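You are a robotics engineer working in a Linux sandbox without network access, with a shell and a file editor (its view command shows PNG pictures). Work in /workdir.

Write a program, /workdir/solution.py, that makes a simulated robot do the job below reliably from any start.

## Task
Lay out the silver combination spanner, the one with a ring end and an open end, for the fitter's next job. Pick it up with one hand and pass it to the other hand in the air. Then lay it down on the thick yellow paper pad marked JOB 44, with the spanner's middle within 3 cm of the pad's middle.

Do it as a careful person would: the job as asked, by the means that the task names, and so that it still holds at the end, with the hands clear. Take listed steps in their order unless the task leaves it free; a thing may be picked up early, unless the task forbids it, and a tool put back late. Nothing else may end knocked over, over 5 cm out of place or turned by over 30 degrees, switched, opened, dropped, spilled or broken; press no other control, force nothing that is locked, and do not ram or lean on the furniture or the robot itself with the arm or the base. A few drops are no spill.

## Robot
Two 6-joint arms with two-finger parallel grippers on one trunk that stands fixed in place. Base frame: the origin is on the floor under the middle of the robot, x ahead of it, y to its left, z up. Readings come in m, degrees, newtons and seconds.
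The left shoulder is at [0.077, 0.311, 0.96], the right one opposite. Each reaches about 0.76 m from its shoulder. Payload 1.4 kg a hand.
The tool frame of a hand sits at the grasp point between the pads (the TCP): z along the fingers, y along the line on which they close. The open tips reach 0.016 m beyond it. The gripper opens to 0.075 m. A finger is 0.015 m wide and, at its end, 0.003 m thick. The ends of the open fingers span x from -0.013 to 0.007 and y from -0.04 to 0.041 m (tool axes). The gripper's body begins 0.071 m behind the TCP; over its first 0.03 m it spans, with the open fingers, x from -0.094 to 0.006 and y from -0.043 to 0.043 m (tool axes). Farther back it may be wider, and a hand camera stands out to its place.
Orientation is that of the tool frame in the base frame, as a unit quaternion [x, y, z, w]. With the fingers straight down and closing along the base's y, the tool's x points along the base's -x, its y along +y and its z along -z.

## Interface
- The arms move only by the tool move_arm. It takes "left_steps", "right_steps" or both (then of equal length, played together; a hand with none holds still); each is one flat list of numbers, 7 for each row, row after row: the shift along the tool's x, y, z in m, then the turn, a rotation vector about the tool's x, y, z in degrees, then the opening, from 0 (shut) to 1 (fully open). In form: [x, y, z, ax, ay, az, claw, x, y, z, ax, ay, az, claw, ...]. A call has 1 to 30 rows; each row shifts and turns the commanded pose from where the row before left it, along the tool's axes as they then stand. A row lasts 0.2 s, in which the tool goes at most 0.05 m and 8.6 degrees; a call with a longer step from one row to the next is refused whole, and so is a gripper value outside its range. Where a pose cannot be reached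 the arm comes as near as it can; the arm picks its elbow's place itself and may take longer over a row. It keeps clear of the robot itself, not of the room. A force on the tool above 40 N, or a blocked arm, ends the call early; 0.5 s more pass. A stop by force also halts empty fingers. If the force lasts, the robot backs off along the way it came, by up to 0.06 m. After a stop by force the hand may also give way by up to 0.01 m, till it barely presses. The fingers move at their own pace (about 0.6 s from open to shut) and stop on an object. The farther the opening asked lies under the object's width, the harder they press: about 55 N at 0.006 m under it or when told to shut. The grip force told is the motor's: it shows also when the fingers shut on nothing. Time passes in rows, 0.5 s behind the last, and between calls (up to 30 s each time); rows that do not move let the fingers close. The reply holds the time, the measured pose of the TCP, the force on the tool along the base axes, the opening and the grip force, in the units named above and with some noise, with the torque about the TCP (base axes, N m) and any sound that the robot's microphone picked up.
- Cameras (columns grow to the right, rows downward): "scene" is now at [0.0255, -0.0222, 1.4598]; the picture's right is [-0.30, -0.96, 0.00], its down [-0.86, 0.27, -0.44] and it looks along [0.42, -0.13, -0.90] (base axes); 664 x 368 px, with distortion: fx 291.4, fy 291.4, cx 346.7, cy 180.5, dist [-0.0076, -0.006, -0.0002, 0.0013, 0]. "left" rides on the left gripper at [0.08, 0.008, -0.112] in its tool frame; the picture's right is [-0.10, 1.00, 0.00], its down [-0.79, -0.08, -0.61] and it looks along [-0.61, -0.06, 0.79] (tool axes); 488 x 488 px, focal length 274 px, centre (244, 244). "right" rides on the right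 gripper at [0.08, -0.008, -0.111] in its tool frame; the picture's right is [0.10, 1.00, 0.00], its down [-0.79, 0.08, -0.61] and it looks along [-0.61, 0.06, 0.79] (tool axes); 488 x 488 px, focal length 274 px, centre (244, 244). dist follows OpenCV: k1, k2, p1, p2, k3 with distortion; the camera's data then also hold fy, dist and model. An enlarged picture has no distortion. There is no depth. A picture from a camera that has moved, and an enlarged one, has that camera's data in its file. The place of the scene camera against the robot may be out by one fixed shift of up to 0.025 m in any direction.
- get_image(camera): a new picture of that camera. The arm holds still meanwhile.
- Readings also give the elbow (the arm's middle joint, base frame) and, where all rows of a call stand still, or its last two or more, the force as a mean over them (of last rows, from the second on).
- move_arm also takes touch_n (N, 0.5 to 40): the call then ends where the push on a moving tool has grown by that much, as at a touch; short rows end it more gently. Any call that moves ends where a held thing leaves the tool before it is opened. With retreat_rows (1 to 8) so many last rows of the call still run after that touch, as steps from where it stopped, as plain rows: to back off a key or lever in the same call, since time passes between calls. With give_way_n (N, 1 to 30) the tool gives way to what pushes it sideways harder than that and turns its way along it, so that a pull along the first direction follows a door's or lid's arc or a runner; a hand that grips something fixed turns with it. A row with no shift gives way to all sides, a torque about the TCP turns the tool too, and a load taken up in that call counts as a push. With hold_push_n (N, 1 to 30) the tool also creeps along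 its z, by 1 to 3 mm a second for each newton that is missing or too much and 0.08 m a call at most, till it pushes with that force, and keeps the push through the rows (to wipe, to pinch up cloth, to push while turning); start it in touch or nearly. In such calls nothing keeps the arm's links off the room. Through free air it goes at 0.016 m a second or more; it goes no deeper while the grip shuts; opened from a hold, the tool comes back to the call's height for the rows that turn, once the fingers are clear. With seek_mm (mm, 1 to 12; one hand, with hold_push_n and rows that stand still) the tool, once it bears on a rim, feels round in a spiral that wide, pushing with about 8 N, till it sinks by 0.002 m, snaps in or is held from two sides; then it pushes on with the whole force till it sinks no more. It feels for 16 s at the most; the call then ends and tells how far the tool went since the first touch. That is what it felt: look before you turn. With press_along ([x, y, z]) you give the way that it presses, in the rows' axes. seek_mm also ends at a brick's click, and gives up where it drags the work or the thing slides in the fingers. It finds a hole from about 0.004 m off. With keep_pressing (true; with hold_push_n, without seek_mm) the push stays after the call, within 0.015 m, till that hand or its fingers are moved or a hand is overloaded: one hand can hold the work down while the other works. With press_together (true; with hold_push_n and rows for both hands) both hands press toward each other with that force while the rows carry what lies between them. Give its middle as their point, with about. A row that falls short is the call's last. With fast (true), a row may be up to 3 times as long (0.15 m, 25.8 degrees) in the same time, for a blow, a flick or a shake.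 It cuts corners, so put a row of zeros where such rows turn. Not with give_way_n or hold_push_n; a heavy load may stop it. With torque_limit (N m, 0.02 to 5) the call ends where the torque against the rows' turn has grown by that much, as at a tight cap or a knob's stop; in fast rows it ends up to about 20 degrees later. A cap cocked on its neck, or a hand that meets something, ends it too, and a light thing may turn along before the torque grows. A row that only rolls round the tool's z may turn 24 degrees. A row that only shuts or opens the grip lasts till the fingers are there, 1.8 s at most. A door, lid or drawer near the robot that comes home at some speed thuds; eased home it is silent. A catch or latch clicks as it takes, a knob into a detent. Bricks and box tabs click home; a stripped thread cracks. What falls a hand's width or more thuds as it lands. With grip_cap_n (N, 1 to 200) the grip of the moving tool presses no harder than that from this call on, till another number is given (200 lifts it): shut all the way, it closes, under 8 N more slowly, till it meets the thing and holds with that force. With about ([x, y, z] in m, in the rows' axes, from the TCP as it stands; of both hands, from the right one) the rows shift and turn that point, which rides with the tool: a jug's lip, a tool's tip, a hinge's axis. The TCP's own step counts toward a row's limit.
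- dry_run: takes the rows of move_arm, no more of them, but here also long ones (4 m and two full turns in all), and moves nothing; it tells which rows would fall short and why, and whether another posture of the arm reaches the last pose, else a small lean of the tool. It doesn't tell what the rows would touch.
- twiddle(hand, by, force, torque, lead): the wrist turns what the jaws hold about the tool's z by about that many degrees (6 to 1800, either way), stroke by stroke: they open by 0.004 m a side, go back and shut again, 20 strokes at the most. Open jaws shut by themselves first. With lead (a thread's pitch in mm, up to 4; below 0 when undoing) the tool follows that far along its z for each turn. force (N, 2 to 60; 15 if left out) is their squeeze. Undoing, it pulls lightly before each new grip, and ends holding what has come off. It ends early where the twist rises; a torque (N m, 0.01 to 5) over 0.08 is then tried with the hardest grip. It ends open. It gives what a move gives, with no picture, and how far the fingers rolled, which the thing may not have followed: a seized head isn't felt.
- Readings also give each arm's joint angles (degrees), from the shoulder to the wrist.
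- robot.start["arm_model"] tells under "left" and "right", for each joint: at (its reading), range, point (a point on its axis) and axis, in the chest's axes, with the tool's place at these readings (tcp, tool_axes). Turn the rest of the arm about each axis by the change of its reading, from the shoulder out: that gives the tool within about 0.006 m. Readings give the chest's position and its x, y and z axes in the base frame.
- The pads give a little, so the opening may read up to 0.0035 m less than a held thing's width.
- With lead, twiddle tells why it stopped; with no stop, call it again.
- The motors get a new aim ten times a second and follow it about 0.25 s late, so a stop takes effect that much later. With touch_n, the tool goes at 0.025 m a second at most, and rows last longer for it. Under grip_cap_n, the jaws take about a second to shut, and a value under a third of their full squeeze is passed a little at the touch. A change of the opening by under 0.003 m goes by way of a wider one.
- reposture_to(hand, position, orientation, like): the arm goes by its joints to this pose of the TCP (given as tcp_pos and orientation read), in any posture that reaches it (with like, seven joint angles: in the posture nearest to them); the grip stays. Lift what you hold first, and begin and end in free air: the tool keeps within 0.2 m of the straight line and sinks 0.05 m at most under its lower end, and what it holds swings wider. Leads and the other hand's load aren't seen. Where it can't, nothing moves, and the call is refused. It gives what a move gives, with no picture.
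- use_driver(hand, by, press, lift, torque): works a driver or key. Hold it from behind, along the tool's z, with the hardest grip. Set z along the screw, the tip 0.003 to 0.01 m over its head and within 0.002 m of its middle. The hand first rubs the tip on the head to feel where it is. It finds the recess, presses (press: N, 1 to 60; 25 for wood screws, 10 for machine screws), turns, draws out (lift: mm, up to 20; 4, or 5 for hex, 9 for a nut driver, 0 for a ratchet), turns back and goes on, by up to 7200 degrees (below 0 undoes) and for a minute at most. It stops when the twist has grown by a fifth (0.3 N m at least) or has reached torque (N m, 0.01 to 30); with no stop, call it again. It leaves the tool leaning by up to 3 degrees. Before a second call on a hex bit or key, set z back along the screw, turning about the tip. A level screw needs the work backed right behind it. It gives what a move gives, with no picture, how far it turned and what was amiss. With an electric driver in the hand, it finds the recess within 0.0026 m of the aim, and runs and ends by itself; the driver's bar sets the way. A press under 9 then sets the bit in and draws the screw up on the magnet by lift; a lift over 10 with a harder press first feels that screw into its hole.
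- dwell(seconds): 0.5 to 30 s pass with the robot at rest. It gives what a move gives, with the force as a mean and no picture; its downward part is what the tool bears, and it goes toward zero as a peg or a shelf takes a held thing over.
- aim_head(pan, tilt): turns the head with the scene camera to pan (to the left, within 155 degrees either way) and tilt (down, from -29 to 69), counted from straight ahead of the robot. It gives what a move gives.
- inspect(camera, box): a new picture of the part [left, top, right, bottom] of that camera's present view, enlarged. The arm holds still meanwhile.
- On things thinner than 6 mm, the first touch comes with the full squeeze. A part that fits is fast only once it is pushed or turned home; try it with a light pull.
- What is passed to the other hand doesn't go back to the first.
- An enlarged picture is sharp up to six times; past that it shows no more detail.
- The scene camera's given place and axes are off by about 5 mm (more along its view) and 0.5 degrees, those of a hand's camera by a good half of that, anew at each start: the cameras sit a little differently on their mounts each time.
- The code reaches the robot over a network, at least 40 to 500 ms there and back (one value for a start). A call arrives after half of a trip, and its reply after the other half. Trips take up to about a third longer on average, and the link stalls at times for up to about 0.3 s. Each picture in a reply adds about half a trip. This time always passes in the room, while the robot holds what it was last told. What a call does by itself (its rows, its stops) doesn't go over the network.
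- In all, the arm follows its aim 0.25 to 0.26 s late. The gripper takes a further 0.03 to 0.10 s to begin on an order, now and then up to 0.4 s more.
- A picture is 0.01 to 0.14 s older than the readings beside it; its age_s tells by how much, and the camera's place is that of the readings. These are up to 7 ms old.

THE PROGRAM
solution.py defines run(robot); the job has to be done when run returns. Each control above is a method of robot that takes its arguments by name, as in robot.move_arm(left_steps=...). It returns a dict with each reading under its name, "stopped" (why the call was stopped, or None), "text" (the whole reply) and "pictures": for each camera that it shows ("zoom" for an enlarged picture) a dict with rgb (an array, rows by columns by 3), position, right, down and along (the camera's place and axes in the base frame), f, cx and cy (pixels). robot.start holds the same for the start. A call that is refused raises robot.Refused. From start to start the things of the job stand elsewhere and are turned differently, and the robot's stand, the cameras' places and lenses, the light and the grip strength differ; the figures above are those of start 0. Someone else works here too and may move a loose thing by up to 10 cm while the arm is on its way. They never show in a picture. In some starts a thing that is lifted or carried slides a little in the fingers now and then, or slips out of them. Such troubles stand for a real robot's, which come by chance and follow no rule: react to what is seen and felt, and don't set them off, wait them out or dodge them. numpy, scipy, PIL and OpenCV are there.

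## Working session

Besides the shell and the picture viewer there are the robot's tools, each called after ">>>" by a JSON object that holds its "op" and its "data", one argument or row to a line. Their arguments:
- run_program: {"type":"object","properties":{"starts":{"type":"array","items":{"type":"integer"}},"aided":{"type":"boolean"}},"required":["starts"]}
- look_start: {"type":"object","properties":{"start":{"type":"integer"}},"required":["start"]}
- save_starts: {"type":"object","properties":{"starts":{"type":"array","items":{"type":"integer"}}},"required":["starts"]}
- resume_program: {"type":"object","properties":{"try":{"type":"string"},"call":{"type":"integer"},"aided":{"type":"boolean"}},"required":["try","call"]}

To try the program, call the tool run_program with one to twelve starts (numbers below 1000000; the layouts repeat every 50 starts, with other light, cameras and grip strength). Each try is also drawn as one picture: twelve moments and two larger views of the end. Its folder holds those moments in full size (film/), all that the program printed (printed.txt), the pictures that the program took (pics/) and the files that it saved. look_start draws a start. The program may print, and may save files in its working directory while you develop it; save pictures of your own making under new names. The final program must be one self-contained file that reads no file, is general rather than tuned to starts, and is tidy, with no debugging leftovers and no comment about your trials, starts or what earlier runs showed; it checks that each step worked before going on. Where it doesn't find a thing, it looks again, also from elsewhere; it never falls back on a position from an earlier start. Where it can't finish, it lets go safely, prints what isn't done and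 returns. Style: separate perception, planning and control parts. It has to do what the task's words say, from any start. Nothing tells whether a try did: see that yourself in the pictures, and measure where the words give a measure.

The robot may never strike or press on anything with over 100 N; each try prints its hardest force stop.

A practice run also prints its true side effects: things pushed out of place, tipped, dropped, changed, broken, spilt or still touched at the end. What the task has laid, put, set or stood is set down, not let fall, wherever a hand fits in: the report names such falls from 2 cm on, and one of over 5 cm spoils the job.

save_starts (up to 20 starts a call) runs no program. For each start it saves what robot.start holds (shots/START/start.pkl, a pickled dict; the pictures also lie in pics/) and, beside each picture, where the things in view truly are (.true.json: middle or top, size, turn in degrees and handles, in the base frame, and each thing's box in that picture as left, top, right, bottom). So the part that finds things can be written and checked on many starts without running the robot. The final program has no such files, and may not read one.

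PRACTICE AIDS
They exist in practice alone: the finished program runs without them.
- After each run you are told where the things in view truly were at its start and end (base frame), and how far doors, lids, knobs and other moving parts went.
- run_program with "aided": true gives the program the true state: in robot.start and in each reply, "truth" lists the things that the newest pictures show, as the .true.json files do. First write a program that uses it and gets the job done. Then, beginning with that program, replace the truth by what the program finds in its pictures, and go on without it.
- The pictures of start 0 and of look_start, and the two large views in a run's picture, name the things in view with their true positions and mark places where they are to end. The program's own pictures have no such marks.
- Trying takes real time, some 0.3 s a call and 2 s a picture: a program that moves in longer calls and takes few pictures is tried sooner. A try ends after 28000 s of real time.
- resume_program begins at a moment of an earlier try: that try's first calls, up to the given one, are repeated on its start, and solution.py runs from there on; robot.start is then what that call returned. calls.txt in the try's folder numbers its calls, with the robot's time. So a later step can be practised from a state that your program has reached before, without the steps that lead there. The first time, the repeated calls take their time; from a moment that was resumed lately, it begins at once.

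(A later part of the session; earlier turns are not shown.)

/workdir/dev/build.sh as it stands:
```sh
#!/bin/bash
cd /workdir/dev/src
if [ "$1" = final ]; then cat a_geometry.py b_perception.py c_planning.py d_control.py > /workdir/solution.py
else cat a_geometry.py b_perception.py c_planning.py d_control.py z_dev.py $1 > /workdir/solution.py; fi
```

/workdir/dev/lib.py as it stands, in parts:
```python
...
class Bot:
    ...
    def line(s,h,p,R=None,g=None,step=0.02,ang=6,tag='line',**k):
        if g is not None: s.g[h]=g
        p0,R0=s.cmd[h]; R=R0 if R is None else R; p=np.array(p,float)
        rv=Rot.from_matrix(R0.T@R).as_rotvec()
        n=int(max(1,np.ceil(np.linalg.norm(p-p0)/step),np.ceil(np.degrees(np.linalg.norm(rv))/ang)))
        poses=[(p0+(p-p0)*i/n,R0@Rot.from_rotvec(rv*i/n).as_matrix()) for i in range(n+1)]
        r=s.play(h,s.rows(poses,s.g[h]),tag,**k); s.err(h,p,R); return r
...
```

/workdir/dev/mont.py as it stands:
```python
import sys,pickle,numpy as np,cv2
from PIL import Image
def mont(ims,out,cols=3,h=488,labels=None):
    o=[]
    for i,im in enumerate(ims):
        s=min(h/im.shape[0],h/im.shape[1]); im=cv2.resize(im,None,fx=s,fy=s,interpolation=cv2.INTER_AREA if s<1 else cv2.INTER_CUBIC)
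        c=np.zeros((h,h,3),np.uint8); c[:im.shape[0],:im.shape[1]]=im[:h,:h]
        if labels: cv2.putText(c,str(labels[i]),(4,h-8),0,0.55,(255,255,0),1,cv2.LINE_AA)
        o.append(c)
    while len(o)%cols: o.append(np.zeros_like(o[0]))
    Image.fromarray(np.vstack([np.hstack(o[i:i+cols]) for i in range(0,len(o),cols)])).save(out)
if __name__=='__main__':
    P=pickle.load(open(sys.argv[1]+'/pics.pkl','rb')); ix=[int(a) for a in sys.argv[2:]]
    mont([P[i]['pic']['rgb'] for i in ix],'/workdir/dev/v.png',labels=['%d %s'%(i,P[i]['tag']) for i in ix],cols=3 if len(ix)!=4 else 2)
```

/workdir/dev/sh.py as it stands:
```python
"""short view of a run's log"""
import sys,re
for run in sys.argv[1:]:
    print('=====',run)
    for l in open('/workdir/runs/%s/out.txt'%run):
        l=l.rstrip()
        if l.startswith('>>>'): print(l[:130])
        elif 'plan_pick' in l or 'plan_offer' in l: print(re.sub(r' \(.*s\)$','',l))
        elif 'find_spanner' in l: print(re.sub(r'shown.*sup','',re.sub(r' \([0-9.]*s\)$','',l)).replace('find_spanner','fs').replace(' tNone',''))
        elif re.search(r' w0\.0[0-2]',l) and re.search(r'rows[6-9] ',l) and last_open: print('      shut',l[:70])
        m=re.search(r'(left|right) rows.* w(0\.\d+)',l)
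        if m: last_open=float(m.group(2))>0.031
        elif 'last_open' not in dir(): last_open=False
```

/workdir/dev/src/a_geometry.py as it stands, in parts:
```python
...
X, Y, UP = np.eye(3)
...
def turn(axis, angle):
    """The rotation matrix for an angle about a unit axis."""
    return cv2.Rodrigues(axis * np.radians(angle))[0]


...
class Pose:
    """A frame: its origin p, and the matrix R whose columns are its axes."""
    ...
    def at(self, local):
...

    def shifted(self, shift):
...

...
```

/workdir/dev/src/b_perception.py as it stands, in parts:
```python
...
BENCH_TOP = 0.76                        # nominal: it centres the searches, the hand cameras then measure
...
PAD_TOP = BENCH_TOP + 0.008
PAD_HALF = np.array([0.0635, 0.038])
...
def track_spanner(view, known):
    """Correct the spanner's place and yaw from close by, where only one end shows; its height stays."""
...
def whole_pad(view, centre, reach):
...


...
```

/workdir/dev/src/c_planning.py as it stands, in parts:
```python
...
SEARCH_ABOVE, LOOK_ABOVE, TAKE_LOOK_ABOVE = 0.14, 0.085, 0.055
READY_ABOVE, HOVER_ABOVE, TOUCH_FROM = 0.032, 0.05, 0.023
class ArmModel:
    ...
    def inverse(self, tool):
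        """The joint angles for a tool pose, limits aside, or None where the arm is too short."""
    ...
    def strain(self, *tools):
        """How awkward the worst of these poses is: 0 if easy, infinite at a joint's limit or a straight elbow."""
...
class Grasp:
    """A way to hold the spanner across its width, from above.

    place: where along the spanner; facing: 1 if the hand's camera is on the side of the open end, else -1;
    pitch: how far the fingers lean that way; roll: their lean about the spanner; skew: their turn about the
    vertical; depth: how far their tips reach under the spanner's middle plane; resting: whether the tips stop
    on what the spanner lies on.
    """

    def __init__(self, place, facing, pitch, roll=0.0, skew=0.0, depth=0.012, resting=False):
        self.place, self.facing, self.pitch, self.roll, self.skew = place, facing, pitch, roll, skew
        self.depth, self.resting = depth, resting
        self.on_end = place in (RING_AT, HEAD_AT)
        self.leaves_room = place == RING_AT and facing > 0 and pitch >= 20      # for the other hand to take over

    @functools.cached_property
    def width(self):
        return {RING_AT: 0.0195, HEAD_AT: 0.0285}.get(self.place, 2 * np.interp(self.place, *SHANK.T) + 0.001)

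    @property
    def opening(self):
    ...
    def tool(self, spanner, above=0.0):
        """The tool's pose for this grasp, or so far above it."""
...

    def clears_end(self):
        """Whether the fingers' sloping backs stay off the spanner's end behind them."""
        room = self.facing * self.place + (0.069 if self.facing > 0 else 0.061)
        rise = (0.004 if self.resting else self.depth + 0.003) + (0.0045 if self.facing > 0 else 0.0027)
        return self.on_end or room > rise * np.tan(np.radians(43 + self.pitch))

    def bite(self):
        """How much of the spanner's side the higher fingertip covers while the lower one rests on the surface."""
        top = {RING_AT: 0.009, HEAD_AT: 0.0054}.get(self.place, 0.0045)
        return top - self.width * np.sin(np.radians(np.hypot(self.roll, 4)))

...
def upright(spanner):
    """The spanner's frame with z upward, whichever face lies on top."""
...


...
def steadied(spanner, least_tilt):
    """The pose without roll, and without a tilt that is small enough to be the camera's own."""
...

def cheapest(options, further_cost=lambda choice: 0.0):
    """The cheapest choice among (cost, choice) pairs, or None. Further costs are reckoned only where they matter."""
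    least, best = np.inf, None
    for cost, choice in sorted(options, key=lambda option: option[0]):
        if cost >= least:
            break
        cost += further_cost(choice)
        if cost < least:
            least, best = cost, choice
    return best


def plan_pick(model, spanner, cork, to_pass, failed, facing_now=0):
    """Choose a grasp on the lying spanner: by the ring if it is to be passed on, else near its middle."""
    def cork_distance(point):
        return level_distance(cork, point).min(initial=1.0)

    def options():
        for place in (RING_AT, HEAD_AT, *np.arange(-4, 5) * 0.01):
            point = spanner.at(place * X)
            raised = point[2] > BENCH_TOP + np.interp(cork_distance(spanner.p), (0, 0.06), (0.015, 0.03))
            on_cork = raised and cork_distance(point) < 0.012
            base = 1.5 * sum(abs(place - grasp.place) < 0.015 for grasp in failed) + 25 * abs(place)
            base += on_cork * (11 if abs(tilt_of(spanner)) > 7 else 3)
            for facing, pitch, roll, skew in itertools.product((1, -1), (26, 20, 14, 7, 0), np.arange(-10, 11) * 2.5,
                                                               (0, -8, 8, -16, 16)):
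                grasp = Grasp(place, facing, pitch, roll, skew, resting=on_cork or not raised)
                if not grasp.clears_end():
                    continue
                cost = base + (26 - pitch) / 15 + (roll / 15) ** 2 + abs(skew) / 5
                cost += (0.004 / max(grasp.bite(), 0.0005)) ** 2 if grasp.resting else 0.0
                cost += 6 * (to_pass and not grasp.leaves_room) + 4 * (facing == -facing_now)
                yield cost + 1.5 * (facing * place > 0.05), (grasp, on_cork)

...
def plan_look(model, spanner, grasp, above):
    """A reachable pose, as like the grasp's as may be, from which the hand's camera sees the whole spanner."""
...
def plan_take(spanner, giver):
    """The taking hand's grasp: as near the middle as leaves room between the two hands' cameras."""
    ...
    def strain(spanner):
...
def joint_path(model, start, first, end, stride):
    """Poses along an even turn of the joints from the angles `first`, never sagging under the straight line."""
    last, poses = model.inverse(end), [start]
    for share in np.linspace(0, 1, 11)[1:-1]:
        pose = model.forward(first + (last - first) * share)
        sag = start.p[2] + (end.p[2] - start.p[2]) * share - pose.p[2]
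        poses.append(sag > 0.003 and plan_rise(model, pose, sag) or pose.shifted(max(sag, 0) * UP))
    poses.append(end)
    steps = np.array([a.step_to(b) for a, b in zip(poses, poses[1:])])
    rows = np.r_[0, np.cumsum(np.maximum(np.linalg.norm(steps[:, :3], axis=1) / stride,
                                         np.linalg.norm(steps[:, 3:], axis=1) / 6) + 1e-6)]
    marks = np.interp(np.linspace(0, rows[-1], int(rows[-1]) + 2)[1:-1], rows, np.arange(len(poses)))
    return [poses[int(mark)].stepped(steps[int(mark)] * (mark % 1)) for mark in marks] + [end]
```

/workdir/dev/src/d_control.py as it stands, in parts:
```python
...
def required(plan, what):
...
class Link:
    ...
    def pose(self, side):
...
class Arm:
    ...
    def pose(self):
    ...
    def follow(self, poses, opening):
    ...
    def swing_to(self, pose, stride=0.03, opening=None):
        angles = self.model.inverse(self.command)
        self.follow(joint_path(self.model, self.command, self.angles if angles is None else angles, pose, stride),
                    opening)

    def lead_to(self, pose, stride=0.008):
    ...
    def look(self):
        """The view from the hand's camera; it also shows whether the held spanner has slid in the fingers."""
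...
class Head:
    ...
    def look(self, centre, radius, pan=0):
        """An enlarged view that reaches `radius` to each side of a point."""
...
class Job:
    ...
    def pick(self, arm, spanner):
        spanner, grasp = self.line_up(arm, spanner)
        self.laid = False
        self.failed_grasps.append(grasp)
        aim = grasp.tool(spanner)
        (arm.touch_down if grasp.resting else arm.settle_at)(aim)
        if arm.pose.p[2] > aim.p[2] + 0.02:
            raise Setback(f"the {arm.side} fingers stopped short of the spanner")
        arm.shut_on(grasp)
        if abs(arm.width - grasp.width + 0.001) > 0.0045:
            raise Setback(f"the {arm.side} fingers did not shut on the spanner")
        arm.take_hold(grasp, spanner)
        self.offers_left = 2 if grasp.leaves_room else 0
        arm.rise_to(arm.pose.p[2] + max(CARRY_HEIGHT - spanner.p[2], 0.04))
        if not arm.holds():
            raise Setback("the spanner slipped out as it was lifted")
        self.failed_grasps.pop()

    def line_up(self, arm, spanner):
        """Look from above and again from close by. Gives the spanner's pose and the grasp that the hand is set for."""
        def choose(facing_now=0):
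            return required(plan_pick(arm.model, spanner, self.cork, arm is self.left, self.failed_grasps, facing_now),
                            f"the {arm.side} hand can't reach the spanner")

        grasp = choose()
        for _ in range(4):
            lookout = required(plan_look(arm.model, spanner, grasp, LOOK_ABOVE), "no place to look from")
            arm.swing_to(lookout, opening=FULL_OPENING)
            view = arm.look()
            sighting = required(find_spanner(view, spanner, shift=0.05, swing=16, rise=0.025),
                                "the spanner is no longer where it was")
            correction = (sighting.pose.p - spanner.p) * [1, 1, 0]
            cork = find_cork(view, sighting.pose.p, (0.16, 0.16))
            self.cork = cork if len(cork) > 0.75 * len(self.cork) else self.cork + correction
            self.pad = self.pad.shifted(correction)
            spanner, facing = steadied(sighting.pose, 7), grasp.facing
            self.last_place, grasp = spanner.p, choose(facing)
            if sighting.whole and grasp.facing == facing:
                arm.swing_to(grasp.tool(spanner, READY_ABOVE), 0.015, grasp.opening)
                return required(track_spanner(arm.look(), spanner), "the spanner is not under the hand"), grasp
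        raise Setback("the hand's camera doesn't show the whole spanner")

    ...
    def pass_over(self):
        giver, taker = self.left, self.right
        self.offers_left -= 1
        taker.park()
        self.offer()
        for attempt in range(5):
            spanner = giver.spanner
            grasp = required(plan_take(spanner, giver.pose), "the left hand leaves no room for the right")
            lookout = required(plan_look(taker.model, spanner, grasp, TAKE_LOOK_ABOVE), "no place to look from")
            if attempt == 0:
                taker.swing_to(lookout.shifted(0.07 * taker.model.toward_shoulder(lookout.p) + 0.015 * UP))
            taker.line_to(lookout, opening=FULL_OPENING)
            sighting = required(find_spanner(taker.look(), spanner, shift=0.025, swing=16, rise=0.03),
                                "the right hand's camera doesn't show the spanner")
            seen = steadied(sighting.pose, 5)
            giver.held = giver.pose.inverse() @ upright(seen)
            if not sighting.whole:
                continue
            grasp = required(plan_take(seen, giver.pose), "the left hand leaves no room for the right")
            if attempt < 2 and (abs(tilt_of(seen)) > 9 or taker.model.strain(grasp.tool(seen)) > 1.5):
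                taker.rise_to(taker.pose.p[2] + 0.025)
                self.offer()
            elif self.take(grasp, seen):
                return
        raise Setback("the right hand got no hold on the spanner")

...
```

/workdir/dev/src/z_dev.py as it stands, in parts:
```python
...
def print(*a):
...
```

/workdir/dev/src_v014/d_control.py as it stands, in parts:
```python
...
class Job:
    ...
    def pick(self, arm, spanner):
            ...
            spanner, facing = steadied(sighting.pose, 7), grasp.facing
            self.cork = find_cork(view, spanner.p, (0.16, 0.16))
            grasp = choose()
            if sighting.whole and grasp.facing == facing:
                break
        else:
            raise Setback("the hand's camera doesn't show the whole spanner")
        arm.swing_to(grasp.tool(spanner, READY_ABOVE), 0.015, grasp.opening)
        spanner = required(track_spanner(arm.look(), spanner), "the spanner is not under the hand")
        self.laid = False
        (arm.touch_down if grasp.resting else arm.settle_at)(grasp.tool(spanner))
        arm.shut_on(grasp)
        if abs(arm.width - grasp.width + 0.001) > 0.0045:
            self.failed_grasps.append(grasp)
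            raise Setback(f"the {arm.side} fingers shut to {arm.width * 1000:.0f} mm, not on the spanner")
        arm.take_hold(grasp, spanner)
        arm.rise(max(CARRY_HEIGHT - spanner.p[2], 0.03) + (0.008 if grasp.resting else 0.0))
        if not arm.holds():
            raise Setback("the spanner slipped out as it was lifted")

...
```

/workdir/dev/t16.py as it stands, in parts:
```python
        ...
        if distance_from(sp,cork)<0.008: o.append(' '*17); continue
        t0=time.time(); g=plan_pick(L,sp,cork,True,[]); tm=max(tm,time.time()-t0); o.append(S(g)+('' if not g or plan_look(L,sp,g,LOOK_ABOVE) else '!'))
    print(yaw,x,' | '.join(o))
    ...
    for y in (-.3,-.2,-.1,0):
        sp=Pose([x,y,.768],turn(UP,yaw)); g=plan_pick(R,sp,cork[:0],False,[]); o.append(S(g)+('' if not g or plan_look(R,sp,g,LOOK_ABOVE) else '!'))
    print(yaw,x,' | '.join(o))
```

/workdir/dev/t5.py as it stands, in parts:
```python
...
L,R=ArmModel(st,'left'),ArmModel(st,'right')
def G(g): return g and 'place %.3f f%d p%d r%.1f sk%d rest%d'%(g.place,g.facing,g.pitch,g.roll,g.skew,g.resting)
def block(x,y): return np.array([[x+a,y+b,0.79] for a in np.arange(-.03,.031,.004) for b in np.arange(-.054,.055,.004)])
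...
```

```bash
cd /workdir; python3 - <<'E'
p='dev/src/c_planning.py'; s=open(p).read()
def rep(a,b):
    global s
    assert s.count(a)==1,(s.count(a),a)
    s=s.replace(a,b)
rep("""    vertical; depth: how far their tips reach under the spanner's middle plane; resting: whether the tips stop
    on what the spanner lies on.
    \"\"\"

    def __init__(self, place, facing, pitch, roll=0.0, skew=0.0, depth=0.012, resting=False):
        self.place, self.facing, self.pitch, self.roll, self.skew = place, facing, pitch, roll, skew
        self.depth, self.resting = depth, resting
""","""    vertical; depth: how far their tips aim under the spanner's middle plane; floor: how far under the spanner
    a surface stops them, if one does.
    \"\"\"

    def __init__(self, place, facing, pitch, roll=0.0, skew=0.0, depth=0.012, floor=None):
        self.place, self.facing, self.pitch, self.roll, self.skew = place, facing, pitch, roll, skew
        self.depth, self.floor, self.resting = depth, floor, floor is not None
""")
rep("""        rise = (0.004 if self.resting else self.depth + 0.003) + (0.0045 if self.facing > 0 else 0.0027)
        return self.on_end or room > rise * np.tan(np.radians(43 + self.pitch))
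""","""        sunk = max(self.floor, 0) + 0.004 if self.resting else self.depth + 0.003
        rise = sunk + (0.0045 if self.facing > 0 else 0.0027)
        return self.on_end or room > rise * np.tan(np.radians(43 + self.pitch))
""")
rep("""        return top - self.width * np.sin""","""        return self.floor + top - self.width * np.sin""")
rep('''def cheapest(options''','''def over_pad(pad, points, margin=0.0):
    return (np.abs(pad.inverse().at(points)[:, :2]) < PAD_HALF + margin).all(axis=1)


def floor_under(spanner, place, pad):
    """How far under this place of the spanner the fingertips stop: the pad may hold up the spanner, or them."""
    marks = np.linspace(-0.08, 0.08, 33)
    carried = marks[over_pad(pad, spanner.at(np.outer(marks, X)))]
    edge = min(carried, key=abs, default=None)
    lift = 0.0 if edge is None else (0.08 + place * np.sign(edge)) / (0.08 + abs(edge))
    tips = spanner.at(list(itertools.product(place + np.array([-0.006, 0.006]), (-0.018, 0, 0.018), [0])))
    return (PAD_TOP - BENCH_TOP) * (lift - over_pad(pad, tips, 0.004).any())


def cheapest(options''')
rep("def plan_pick(model, spanner, cork, to_pass,","def plan_pick(model, spanner, cork, pad, to_pass,")
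rep("*np.arange(-4, 5) * 0.01):","*np.arange(-5, 6) * 0.01):")
rep("""            base = 1.5 * sum(""","""            floor = 0.0 if on_cork else None if raised else floor_under(spanner, place, pad)
            base = 1.5 * sum(""")
rep("resting=on_cork or not raised)","floor=floor)")
rep("""cost = base + (26 - pitch) / 15 + (roll""","""cost = base + (26 - pitch) / (5 if to_pass else 15) + (roll""")
rep("""    last, poses = model.inverse(end), [start]
    for share in np.linspace(0, 1, 11)[1:-1]:""","""    last, poses = model.inverse(end), [start]
    if last is None:
        return None
    for share in np.linspace(0, 1, 11)[1:-1]:""")
rep('''never sagging under the straight line."""''','''never sagging under the straight line.

    Gives None if the end is out of reach.
    """''')
open(p,'w').write(s)

p='dev/src/d_control.py'; s=open(p).read()
rep("""        self.follow(joint_path(self.model, self.command, self.angles if angles is None else angles, pose, stride),
                    opening)
""","""        path = joint_path(self.model, self.command, self.angles if angles is None else angles, pose, stride)
        self.follow(required(path, f"the {self.side} arm can't reach that far"), opening)
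""")
rep("""        aim = grasp.tool(spanner)
""","""        aim, arm.opening = grasp.tool(spanner), grasp.opening
""")
rep("""        if abs(arm.width - grasp.width + 0.001) > 0.0045:
""","""        if abs(arm.width - grasp.width) > 0.0055:
""")
rep("""            return required(plan_pick(arm.model, spanner, self.cork, arm is self.left, self.failed_grasps, facing_now),
                            f"the {arm.side} hand can't reach the spanner")
""","""            plan = plan_pick(arm.model, spanner, self.cork, self.pad, arm is self.left, self.failed_grasps, facing_now)
            return required(plan, f"the {arm.side} hand can't reach the spanner")
""")
rep("""            self.pad = self.pad.shifted(correction)
""","""            self.pad = whole_pad(view, sighting.pose.p, (0.16, 0.16)) or self.pad.shifted(correction)
""")
rep("""                return required(track_spanner(arm.look(), spanner), "the spanner is not under the hand"), grasp
""","""                spanner = required(track_spanner(arm.look(), spanner), "the spanner is not under the hand")
                within_reach = np.isfinite(arm.model.strain(grasp.tool(spanner, TOUCH_FROM)))
                return spanner, grasp if within_reach else choose(facing)
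""")
rep("""        for attempt in range(5):
            spanner = giver.spanner
            grasp = required(plan_take(spanner, giver.pose), "the left hand leaves no room for the right")
            lookout = required(plan_look(taker.model, spanner, grasp, TAKE_LOOK_ABOVE), "no place to look from")
""","""        peering = 52 - giver.grasp.pitch                # a pitch at which the camera sees past the giver's camera
        for attempt in range(5):
            spanner = giver.spanner
            lookout = required(plan_look(taker.model, spanner, Grasp(0.0, -1, peering), TAKE_LOOK_ABOVE),
                               "no place to look from")
""")
rep("""            seen = steadied(sighting.pose, 5)
            giver.held = giver.pose.inverse() @ upright(seen)
            if not sighting.whole:
                continue
""","""            seen = steadied(sighting.pose, 5) if sighting.whole else Pose([*sighting.pose.p[:2], spanner.p[2]], spanner.R)
            giver.held = giver.pose.inverse() @ upright(seen)
            if not sighting.whole:
                peering = min(peering + 3, 36)
                continue
""")
open(p,'w').write(s)
E
sed -i 's/plan_pick(L,sp,cork,True/plan_pick(L,sp,cork,FAR,True/; s/plan_pick(R,sp,cork\[:0\],False/plan_pick(R,sp,cork[:0],FAR,False/' dev/t5.py dev/t16.py; sed -i 's/^def G(g)/FAR=Pose([0,-1,.768],np.eye(3))\ndef G(g)/' dev/t5.py
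python3 dev/t5.py | cut -c1-150 | grep place | grep -v offer; awk 'length>120{print FILENAME": "FNR}' dev/src/[a-d]_*.py; python3 - <<'E'
import pickle
st=pickle.load(open('/workdir/shots/0/start.pkl','rb')); print(st['arm_model']['right']['range'])
E
```

```text
0.53 0.05 place -0.077 f1 p26 r0.0 sk0 rest0 [ 7. 56. 72. 48. 64. 98.] look [ 14.  51.  60.  63.  65. 105.] 0.4s
0.53 0.1 place -0.077 f1 p26 r0.0 sk0 rest0 [ 1. 56. 72. 51. 64. 91.] look [ 8. 49. 63. 64. 64. 99.] 0.5s
0.53 0.15 place -0.077 f1 p26 r0.0 sk0 rest0 [-5. 58. 70. 55. 64. 85.] look [ 2. 49. 63. 67. 64. 92.] 0.5s
0.58 0.05 place -0.077 f1 p26 r0.0 sk0 rest0 [ 7. 72. 42. 63. 64. 97.] look [ 13.  59.  45.  65.  66. 104.] 0.6s
0.58 0.1 place -0.077 f1 p26 r0.0 sk0 rest0 [ 1. 72. 42. 66. 64. 91.] look [ 7. 62. 38. 74. 65. 98.] 0.5s
0.58 0.15 place -0.077 f1 p26 r2.5 sk0 rest0 [-4. 70. 46. 64. 64. 85.] look [ 2. 62. 38. 76. 64. 92.] 0.4s
0.63 0.05 place -0.077 f1 p26 r12.5 sk0 rest0 [ 6. 75. 37. 53. 66. 97.] look [ 13.  58.  49.  53.  68. 103.] 0.4s
0.63 0.1 place -0.077 f1 p26 r12.5 sk0 rest0 [ 1. 75. 37. 55. 64. 91.] look [ 7. 61. 42. 61. 66. 98.] 0.4s
0.63 0.15 place -0.077 f1 p26 r15.0 sk0 rest0 [-4. 73. 42. 53. 63. 85.] look [ 2. 56. 53. 56. 64. 92.] 0.4s
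dev/src/d_control.py: 367
[[-148.0, 173.0], [-88.0, 118.0], [0.0, 0.0], [2.0, 175.0], [-88.0, 88.0], [2.0, 178.0], [-118.0, 118.0]]
```

```bash
cd /workdir; python3 - <<'E'
p='dev/src/d_control.py'; s=open(p).read()
a=s.index("            seen = steadied(sighting.pose, 5) if"); b=s.index("            grasp = required(plan_take(seen")
s=s[:a]+"""            if not sighting.whole:
                giver.held = giver.pose.inverse() @ spanner.shifted((sighting.pose.p - spanner.p) * [1, 1, 0])
                peering = min(peering + 3, 36)
                continue
            seen = steadied(sighting.pose, 5)
            giver.held = giver.pose.inverse() @ upright(seen)
"""+s[b:]
open(p,'w').write(s)
E
cat > dev/t18.py <<'E'
exec(open('/workdir/dev/t5.py').read().split("if __name__")[0])
def S(g): return 'None' if not g else G(g)+' floor %s bite %s'%(None if g.floor is None else round(g.floor,4), g.resting and round(g.bite(),4))
for name,sp,pad in (('4a',(.622,-.031,-93),(.671,-.022,90)),('4b',(.641,-.031,-86),(.687,-.015,93)),('28',(.635,-.054,-98),(.656,-.051,-23)),('28b',(.652,-.05,-93),(.656,-.051,-23)),
   ('18',(.66,-.095,-98),(.669,-.084,161)),('10',(.67,-.1,-80),(.683,-.104,-4)),('19',(.69,-.196,-100),(.696,-.196,-90)),('near',(.5,-.15,-90),(.5,-.15,-90)),('near2',(.5,-.15,-90),(.5,-.15,0)),('half',(.5,-.07,-90),(.5,-.15,0))):
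    s=Pose([sp[0],sp[1],.77],turn(UP,sp[2])); P=Pose([pad[0],pad[1],.768],turn(UP,pad[2])); failed=[]
    print(name)
    for k in range(3):
        t0=time.time(); g=plan_pick(R,s,np.zeros((0,3)),P,False,failed); print('   ',S(g),'%.1fs'%(time.time()-t0))
        if g: failed.append(g)
E
python3 dev/t18.py
```

```text
4a
    place 0.072 f-1 p26 r2.5 sk-8 rest1 floor 0.0 bite 0.0031 0.3s
    place 0.072 f-1 p26 r2.5 sk-8 rest1 floor 0.0 bite 0.0031 0.4s
    place 0.072 f-1 p26 r2.5 sk-8 rest1 floor 0.0 bite 0.0031 0.4s
4b
    place 0.072 f-1 p26 r7.5 sk-16 rest1 floor 0.0 bite 0.0012 0.5s
    place 0.072 f-1 p26 r7.5 sk-16 rest1 floor 0.0 bite 0.0012 0.3s
    place 0.072 f-1 p26 r7.5 sk-16 rest1 floor 0.0 bite 0.0012 0.3s
28
    place 0.072 f-1 p20 r7.5 sk0 rest1 floor 0.008 bite 0.0092 0.2s
    place 0.072 f-1 p20 r7.5 sk0 rest1 floor 0.008 bite 0.0092 0.3s
    place 0.030 f-1 p26 r7.5 sk0 rest1 floor 0.0 bite 0.0026 0.4s
28b
    place 0.072 f-1 p20 r15.0 sk0 rest1 floor 0.008 bite 0.0058 0.4s
    place 0.072 f-1 p20 r15.0 sk0 rest1 floor 0.008 bite 0.0058 0.6s
    place 0.072 f-1 p20 r15.0 sk0 rest1 floor 0.008 bite 0.0058 0.7s
18
    place 0.072 f-1 p20 r12.5 sk0 rest1 floor 0.008 bite 0.0069 0.3s
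    place 0.040 f-1 p7 r17.5 sk0 rest1 floor 0.008 bite 0.0084 0.4s
    place 0.072 f-1 p20 r12.5 sk0 rest1 floor 0.008 bite 0.0069 0.4s
10
    place -0.077 f-1 p20 r25.0 sk-8 rest1 floor 0.008 bite 0.0087 1.1s
    place 0.072 f-1 p14 r22.5 sk-16 rest1 floor 0.008 bite 0.0023 1.2s
    place -0.077 f-1 p20 r25.0 sk-8 rest1 floor 0.008 bite 0.0087 1.0s
19
    place 0.040 f-1 p26 r10.0 sk-16 rest1 floor 0.0 bite 0.002 0.9s
    place 0.040 f-1 p26 r10.0 sk-16 rest1 floor 0.0 bite 0.002 0.9s
    place 0.040 f-1 p26 r10.0 sk-16 rest1 floor 0.0 bite 0.002 1.1s
near
    place 0.000 f-1 p26 r0.0 sk0 rest1 floor 0.0 bite 0.0037 0.4s
    place -0.020 f-1 p26 r0.0 sk0 rest1 floor 0.0 bite 0.0037 0.4s
    place 0.020 f-1 p26 r0.0 sk0 rest1 floor 0.0 bite 0.0036 0.3s
near2
    place 0.000 f-1 p26 r0.0 sk0 rest1 floor 0.0 bite 0.0037 0.3s
    place -0.050 f-1 p26 r0.0 sk0 rest1 floor 0.008 bite 0.0117 0.3s
    place 0.050 f1 p26 r0.0 sk0 rest1 floor 0.008 bite 0.0114 0.2s
half
    place 0.000 f-1 p26 r0.0 sk0 rest1 floor 0.0051 bite 0.0088 0.2s
    place 0.020 f-1 p26 r0.0 sk0 rest1 floor 0.0064 bite 0.01 0.2s
    place -0.020 f-1 p26 r0.0 sk0 rest1 floor 0.0038 bite 0.0075 0.2s
```

```bash
cd /workdir; python3 dev/mkdrop.py 4::0.8 28::1 25::0.75 26::0.5 19::0.9 10::0.7 11::0.9 27::0.85 && dev/build.sh x_drop.py
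```

```text
(no output)
```

>>> {"op": "run_program", "data": {
  "starts": [4,28,25,26,19,10,11,27],
  "aided": true
}}

```text
start 4: the program ran to its end; ended at 175 s after 62 calls; force stops 0; side effects: none; picture: runs/019_start4/film.png
truly, at the start (base frame, m): spanner middle [0.58, 0.1, 0.792], turned -90.0 degrees; job card pad middle [0.671, -0.022, 0.764], turned 90.0 degrees; sanding block middle [0.58, 0.1, 0.775], turned -90.0 degrees; nut driver middle [0.55, 0.445, 0.775], turned -90.0 degrees
truly, at the end (base frame, m): spanner middle [0.674, -0.015, 0.77], turned -96.0 degrees; job card pad middle [0.666, -0.024, 0.764], turned 85.0 degrees; nut driver middle [0.55, 0.445, 0.775], turned -90.0 degrees; sponge middle [0.5, 0.72, 0.776]
truly, parts that move: gauge slider slides from 0 (shut) to 98 (open) mm: 0 at the start, 0 to 0 on the way, 0 at the end; other half of the number five blank turns from 0 (shut) to 90 (open) degrees: -0 at the start, -0 to -0 on the way, -0 at the end; other half of the number four blank turns from 0 (shut) to 90 (open) degrees: -0 at the start, -0 to -0 on the way, -0 at the end
scenario {'l': '', 'r': '0.8'}
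Setback: rehearsed drop.
The spanner's middle lies 1.0 cm from the pad's.
Done: the spanner was passed from the left hand to the right and lies on the pad.

start 28: the program ran to its end; ended at 170 s after 67 calls; force stops 0; side effects: none; picture: runs/019_start28/film.png
truly, at the start (base frame, m): spanner middle [0.63, 0.15, 0.792], turned -90.0 degrees; job card pad middle [0.656, -0.051, 0.764], turned -23.0 degrees; sponge middle [0.55, 0.77, 0.776]; nut driver middle [0.69, 0.43, 0.775], turned -90.0 degrees
truly, at the end (base frame, m): spanner middle [0.655, -0.045, 0.77], turned -100.0 degrees; job card pad middle [0.656, -0.051, 0.764], turned -23.0 degrees
truly, parts that move: gauge slider slides from 0 (shut) to 98 (open) mm: 0 at the start, 0 to 0 on the way, 0 at the end
scenario {'l': '', 'r': '1'}
Setback: rehearsed drop.
The spanner's middle lies 0.6 cm from the pad's.
Done: the spanner was passed from the left hand to the right and lies on the pad.

start 25: the program ran to its end; ended at 159 s after 58 calls; force stops 0; side effects: none; picture: runs/019_start25/film.png
truly, at the start (base frame, m): spanner middle [0.63, 0.1, 0.792], turned -90.0 degrees; job card pad middle [0.676, -0.187, 0.764], turned -172.0 degrees; sponge middle [0.55, 0.72, 0.776]; nut driver middle [0.665, 0.38, 0.775], turned -90.0 degrees; sanding block middle [0.63, 0.1, 0.775], turned -90.0 degrees
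truly, at the end (base frame, m): spanner middle [0.675, -0.182, 0.77], turned -105.0 degrees; job card pad middle [0.676, -0.184, 0.764], turned -172.0 degrees; sponge middle [0.55, 0.72, 0.776]
truly, parts that move: gauge slider slides from 0 (shut) to 98 (open) mm: 0 at the start, 0 to 0 on the way, 0 at the end; parts scale tare button slides from 0 (shut) to 2 (open) mm: -0 at the start, -0 to -0 on the way, -0 at the end
scenario {'l': '', 'r': '0.75'}
Setback: rehearsed drop.
The spanner's middle lies 0.2 cm from the pad's.
Done: the spanner was passed from the left hand to the right and lies on the pad.

start 26: the program ran to its end; ended at 149 s after 56 calls; force stops 0; side effects: none; picture: runs/019_start26/film.png
truly, at the start (base frame, m): spanner middle [0.58, 0.15, 0.792], turned -90.0 degrees; job card pad middle [0.648, -0.086, 0.764], turned 41.0 degrees; sanding block middle [0.58, 0.15, 0.775], turned -90.0 degrees; sponge middle [0.5, 0.77, 0.776]
truly, at the end (base frame, m): spanner middle [0.656, -0.083, 0.772], turned -97.0 degrees; job card pad middle [0.648, -0.084, 0.764], turned 42.0 degrees; sponge middle [0.5, 0.77, 0.776]; nut driver middle [0.661, 0.43, 0.775], turned -90.0 degrees
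truly, parts that move: gauge slider slides from 0 (shut) to 98 (open) mm: 0 at the start, 0 to 0 on the way, 0 at the end; other half of the number five blank turns from 0 (shut) to 90 (open) degrees: -0 at the start, -0 to -0 on the way, -0 at the end
scenario {'l': '', 'r': '0.5'}
Setback: rehearsed drop.
The spanner's middle lies 0.7 cm from the pad's.
Done: the spanner was passed from the left hand to the right and lies on the pad.

start 19: the program ran to its end; ended at 826 s after 232 calls; force stops 0; side effects: none; picture: runs/019_start19/film.png
truly, at the start (base frame, m): spanner middle [0.63, 0.1, 0.792], turned -90.0 degrees; job card pad middle [0.696, -0.196, 0.764], turned -90.0 degrees; nut driver middle [0.6, 0.412, 0.775], turned -90.0 degrees; sponge middle [0.55, 0.72, 0.776]
truly, at the end (base frame, m): spanner middle [0.69, -0.183, 0.778], turned -102.0 degrees; job card pad middle [0.696, -0.193, 0.764], turned -91.0 degrees; nut driver middle [0.6, 0.412, 0.775], turned -90.0 degrees
truly, parts that move: gauge slider slides from 0 (shut) to 98 (open) mm: 0 at the start, 0 to 0 on the way, 0 at the end; parts scale tare button slides from 0 (shut) to 2 (open) mm: -0 at the start, -0 to -0 on the way, -0 at the end; bend key slides from 0 (shut) to 5 (open) mm: -0 at the start, -0 to -0 on the way, -0 at the end; control switch turns from -45 (shut) to 45 (open) degrees: 45 at the start, 45 to 45 on the way, 45 at the end; belt run key slides from 0 (shut) to 5 (open) mm: -0 at the start, -0 to -0 on the way, -0 at the end
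scenario {'l': '', 'r': '0.9'}
Setback: rehearsed drop.
Setback: the right arm's move ended early: stopped in row 5 (right hand): the held thing left the tool; the commanded pose is now the measured one.
Setback: the spanner is not to be seen.
Setback: the spanner is not to be seen.
Setback: the spanner is not to be seen.
Setback: the spanner is not to be seen.
Setback: the spanner is not to be seen.
Setback: the spanner is not to be seen.
Not done: the spanner is not known to lie on the middle of the pad.

start 10: the program ran to its end; ended at 182 s after 68 calls; force stops 0; side effects: none; picture: runs/019_start10/film.png
truly, at the start (base frame, m): spanner middle [0.63, 0.1, 0.792], turned -90.0 degrees; job card pad middle [0.683, -0.104, 0.764], turned -4.0 degrees; nut driver middle [0.6, 0.45, 0.775], turned -90.0 degrees; sponge middle [0.55, 0.72, 0.776]; sanding block middle [0.63, 0.1, 0.775], turned -90.0 degrees
truly, at the end (base frame, m): spanner middle [0.687, -0.099, 0.77], turned -105.0 degrees; job card pad middle [0.683, -0.104, 0.764], turned -4.0 degrees; nut driver middle [0.6, 0.45, 0.775], turned -90.0 degrees; sponge middle [0.55, 0.72, 0.776]
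truly, parts that move: gauge slider slides from 0 (shut) to 98 (open) mm: 0 at the start, 0 to 0 on the way, 0 at the end; parts scale tare button slides from 0 (shut) to 2 (open) mm: -0 at the start, -0 to -0 on the way, -0 at the end
scenario {'l': '', 'r': '0.7'}
Setback: rehearsed drop.
The spanner's middle lies 0.5 cm from the pad's.
Done: the spanner was passed from the left hand to the right and lies on the pad.

start 11: the program ran to its end; ended at 214 s after 75 calls; force stops 0; side effects: none; picture: runs/019_start11/film.png
truly, at the start (base frame, m): spanner middle [0.58, 0.1, 0.792], turned -90.0 degrees; job card pad middle [0.478, -0.17, 0.764], turned 14.0 degrees; sanding block middle [0.58, 0.1, 0.775], turned -90.0 degrees; nut driver middle [0.517, 0.38, 0.775], turned -90.0 degrees
truly, at the end (base frame, m): spanner middle [0.513, -0.15, 0.77], turned -94.0 degrees; job card pad middle [0.503, -0.158, 0.764], turned 13.0 degrees; nut driver middle [0.517, 0.38, 0.775], turned -90.0 degrees; sponge middle [0.5, 0.72, 0.776]
truly, parts that move: gauge slider slides from 0 (shut) to 98 (open) mm: 0 at the start, 0 to 0 on the way, 0 at the end; parts scale tare button slides from 0 (shut) to 2 (open) mm: -0 at the start, -0 to -0 on the way, -0 at the end
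scenario {'l': '', 'r': '0.9'}
Setback: rehearsed drop.
Setback: the right arm's move ended early: stopped in row 9 (right hand): the held thing left the tool; the commanded pose is now the measured one.
The spanner's middle lies 1.1 cm from the pad's.
Done: the spanner was passed from the left hand to the right and lies on the pad.

start 27: the program ran to its end; ended at 171 s after 63 calls; force stops 0; side effects: none; picture: runs/019_start27/film.png
truly, at the start (base frame, m): spanner middle [0.63, 0.15, 0.792], turned -90.0 degrees; job card pad middle [0.63, -0.102, 0.764], turned 90.0 degrees; sanding block middle [0.63, 0.15, 0.775], turned -90.0 degrees
truly, at the end (base frame, m): spanner middle [0.632, -0.095, 0.77], turned -94.0 degrees; job card pad middle [0.63, -0.098, 0.764], turned 87.0 degrees
truly, parts that move: gauge slider slides from 0 (shut) to 98 (open) mm: 0 at the start, 0 to 0 on the way, 0 at the end; parts scale tare button slides from 0 (shut) to 2 (open) mm: -0 at the start, -0 to -0 on the way, -0 at the end
scenario {'l': '', 'r': '0.85'}
Setback: rehearsed drop.
The spanner's middle lies 0.3 cm from the pad's.
Done: the spanner was passed from the left hand to the right and lies on the pad.
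```

```bash
cd /workdir; python3 dev/sh.py 019_start19 019_start11 | cut -c1-170 | head -70; python3 - <<'E'
import sys; sys.path.insert(0,'dev')
from mont import mont
import numpy as np, pickle
c=pickle.load(open('runs/019_start19/calls.pkl','rb'))
P=[(i,p['rgb']) for i,(n,k,r) in enumerate(c) if n in('get_image','inspect') for p in r['pictures'].values()]
print([i for i,_ in P][:40])
P=[p for p in P if p[0]>36][:9]
mont([p[1] for p in P],'dev/v.png',labels=[p[0] for p in P])
E
```

```text
===== 019_start19
>>> scenario {'l': '', 'r': '0.9'}
    fs [0.64  0.111 0.814] y-88.9 t-2.1 up1.00 whole1  h0.81 r0.94 s0.79 | true [0.63  0.1   0.792] y-90 t2
    plan_pick place -0.077 f1 p26 r15.0 sk0 rest0
    fs [0.627 0.093 0.795] y-91.1 t-1.6 up1.00 whole1  h0.71 r0.86 s1.00 | true [0.63  0.1   0.792] y-90 t2
    plan_pick place -0.077 f1 p26 r12.5 sk0 rest0
      shut #13 t35.0 left rows7 [0.632 0.177 0.797] w0.0192 F [-7. -0.  1.] [ 1. 
    plan_offer [ 0.55 -0.06  0.84] y-90.0 t0.0 up1.00
    fs [ 0.542 -0.05   0.816] y-88.2 t-2.4 up1.00 whole1  h0.67 r0.80 s0.97 | true [ 0.547 -0.052  0.821] y-89 t16
      shut #22 t56.6 right rows8 [ 0.545 -0.068  0.819] w0.0143 F [-2. -0.  0.] [
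>>> Setback: rehearsed drop.
    fs [ 0.675 -0.172  0.795] y-102.3 t-4.4 up0.99 whole1  h0.71 r0.87 s0.89 | true [ 0.668 -0.185  0.77 ] y-106 t3
    plan_pick place -0.040 f-1 p20 r20.0 sk0 rest1
    fs [ 0.666 -0.183  0.767] y-104.8 t0.7 up1.00 whole1  h0.82 r0.84 s0.99 | true [ 0.668 -0.185  0.77 ] y-106 t3
    plan_pick place 0.040 f-1 p26 r5.0 sk-8 rest1
      shut #41 t114.3 right rows7 [ 0.664 -0.225  0.783] w0.0147 F [-8.  0.  4.] 
>>> Setback: the right arm's move ended early: stopped in row 5 (right hand): the held thing left the tool; the commanded pose is 
    fs None | true [ 0.69  -0.183  0.778] y-102 t90
    fs None | true [ 0.69  -0.183  0.778] y-102 t90
    fs None | true [ 0.69  -0.183  0.778] y-102 t90
    fs None | true [ 0.69  -0.183  0.778] y-102 t90
    fs None | true [ 0.69  -0.183  0.778] y-102 t90
    fs None | true [ 0.69  -0.183  0.778] y-102 t90
    fs None | true [ 0.69  -0.183  0.778] y-102 t90
    fs None | true [ 0.69  -0.183  0.778] y-102 t90
    fs None | true [ 0.69  -0.183  0.778] y-102 t90
    fs None | true [ 0.69  -0.183  0.778] y-102 t90
    fs None | true [ 0.69  -0.183  0.778] y-102 t90
    fs None | true [ 0.69  -0.183  0.778] y-102 t90
    fs [ 0.774 -0.187  0.803] y95.5 t2.4 up-1.00 whole0  h0.47 r0.58 s0.79 | true [ 0.69  -0.183  0.778] y-102 t90
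    fs [ 0.774 -0.187  0.803] y94.9 t1.8 up-1.00 whole0  h0.47 r0.58 s0.79 | true [ 0.69  -0.183  0.778] y-102 t90
    fs None | true [ 0.69  -0.183  0.778] y-102 t90
    fs None | true [ 0.69  -0.183  0.778] y-102 t90
    fs [ 0.774 -0.199  0.789] y96.3 t1.0 up-1.00 whole0  h0.56 r0.52 s0.64 | true [ 0.69  -0.183  0.778] y-102 t90
    fs None | true [ 0.69  -0.183  0.778] y-102 t90
    fs None | true [ 0.69  -0.183  0.778] y-102 t90
    fs None | true [ 0.69  -0.183  0.778] y-102 t90
    fs None | true [ 0.69  -0.183  0.778] y-102 t90
    fs None | true [ 0.69  -0.183  0.778] y-102 t90
    fs None | true [ 0.69  -0.183  0.778] y-102 t90
    fs [ 0.779 -0.201  0.784] y96.8 t1.7 up-1.00 whole0  h0.56 r0.50 s0.67 | true [ 0.69  -0.183  0.778] y-102 t90
    fs [ 0.798 -0.161  0.777] y-82.4 t-5.7 up0.99 whole0  h0.50 r0.57 s0.86 | true [ 0.69  -0.183  0.778] y-102 t90
    fs [ 0.798 -0.161  0.776] y-82.6 t-5.5 up0.99 whole0  h0.50 r0.57 s0.86 | true [ 0.69  -0.183  0.778] y-102 t90
    fs [ 0.796 -0.161  0.779] y-81.6 t-6.6 up0.99 whole0  h0.50 r0.57 s0.87 | true [ 0.69  -0.183  0.778] y-102 t90
>>> Setback: the spanner is not to be seen.
    fs None | true [ 0.69  -0.183  0.778] y-102 t90
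    fs None | true [ 0.69  -0.183  0.778] y-102 t90
    fs None | true [ 0.69  -0.183  0.778] y-102 t90
    fs None | true [ 0.69  -0.183  0.778] y-102 t90
    fs [ 0.7   -0.171  0.78 ] y88.6 t10.4 up-0.98 whole0  h0.55 r0.43 s0.83 | true [ 0.69  -0.183  0.778] y-102 t90
    fs None | true [ 0.69  -0.183  0.778] y-102 t90
    fs None | true [ 0.69  -0.183  0.778] y-102 t90
    fs None | true [ 0.69  -0.183  0.778] y-102 t90
    fs None | true [ 0.69  -0.183  0.778] y-102 t90
    fs None | true [ 0.69  -0.183  0.778] y-102 t90
    fs None | true [ 0.69  -0.183  0.778] y-102 t90
    fs None | true [ 0.69  -0.183  0.778] y-102 t90
    fs [ 0.774 -0.187  0.803] y96.9 t3.9 up-1.00 whole0  h0.46 r0.58 s0.81 | true [ 0.69  -0.183  0.778] y-102 t90
    fs [ 0.774 -0.187  0.803] y96.1 t3.0 up-1.00 whole0  h0.47 r0.58 s0.80 | true [ 0.69  -0.183  0.778] y-102 t90
    fs None | true [ 0.69  -0.183  0.778] y-102 t90
    fs None | true [ 0.69  -0.183  0.778] y-102 t90
    fs [ 0.776 -0.2    0.787] y96.5 t1.4 up-1.00 whole0  h0.55 r0.52 s0.67 | true [ 0.69  -0.183  0.778] y-102 t90
    fs None | true [ 0.69  -0.183  0.778] y-102 t90
    fs None | true [ 0.69  -0.183  0.778] y-102 t90
    fs None | true [ 0.69  -0.183  0.778] y-102 t90
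    fs None | true [ 0.69  -0.183  0.778] y-102 t90
    fs None | true [ 0.69  -0.183  0.778] y-102 t90
    fs None | true [ 0.69  -0.183  0.778] y-102 t90
    fs None | true [ 0.69  -0.183  0.778] y-102 t90
    fs [ 0.799 -0.161  0.776] y-83.0 t-5.0 up1.00 whole0  h0.51 r0.57 s0.87 | true [ 0.69  -0.183  0.778] y-102 t90
[3, 4, 5, 7, 9, 18, 31, 32, 34, 36, 49, 50, 51, 52, 54, 55, 56, 57, 58, 60, 61, 62, 63, 64, 66, 68, 70, 72, 74, 76, 79, 80, 81, 82, 83, 85, 86, 87, 88, 89]
```

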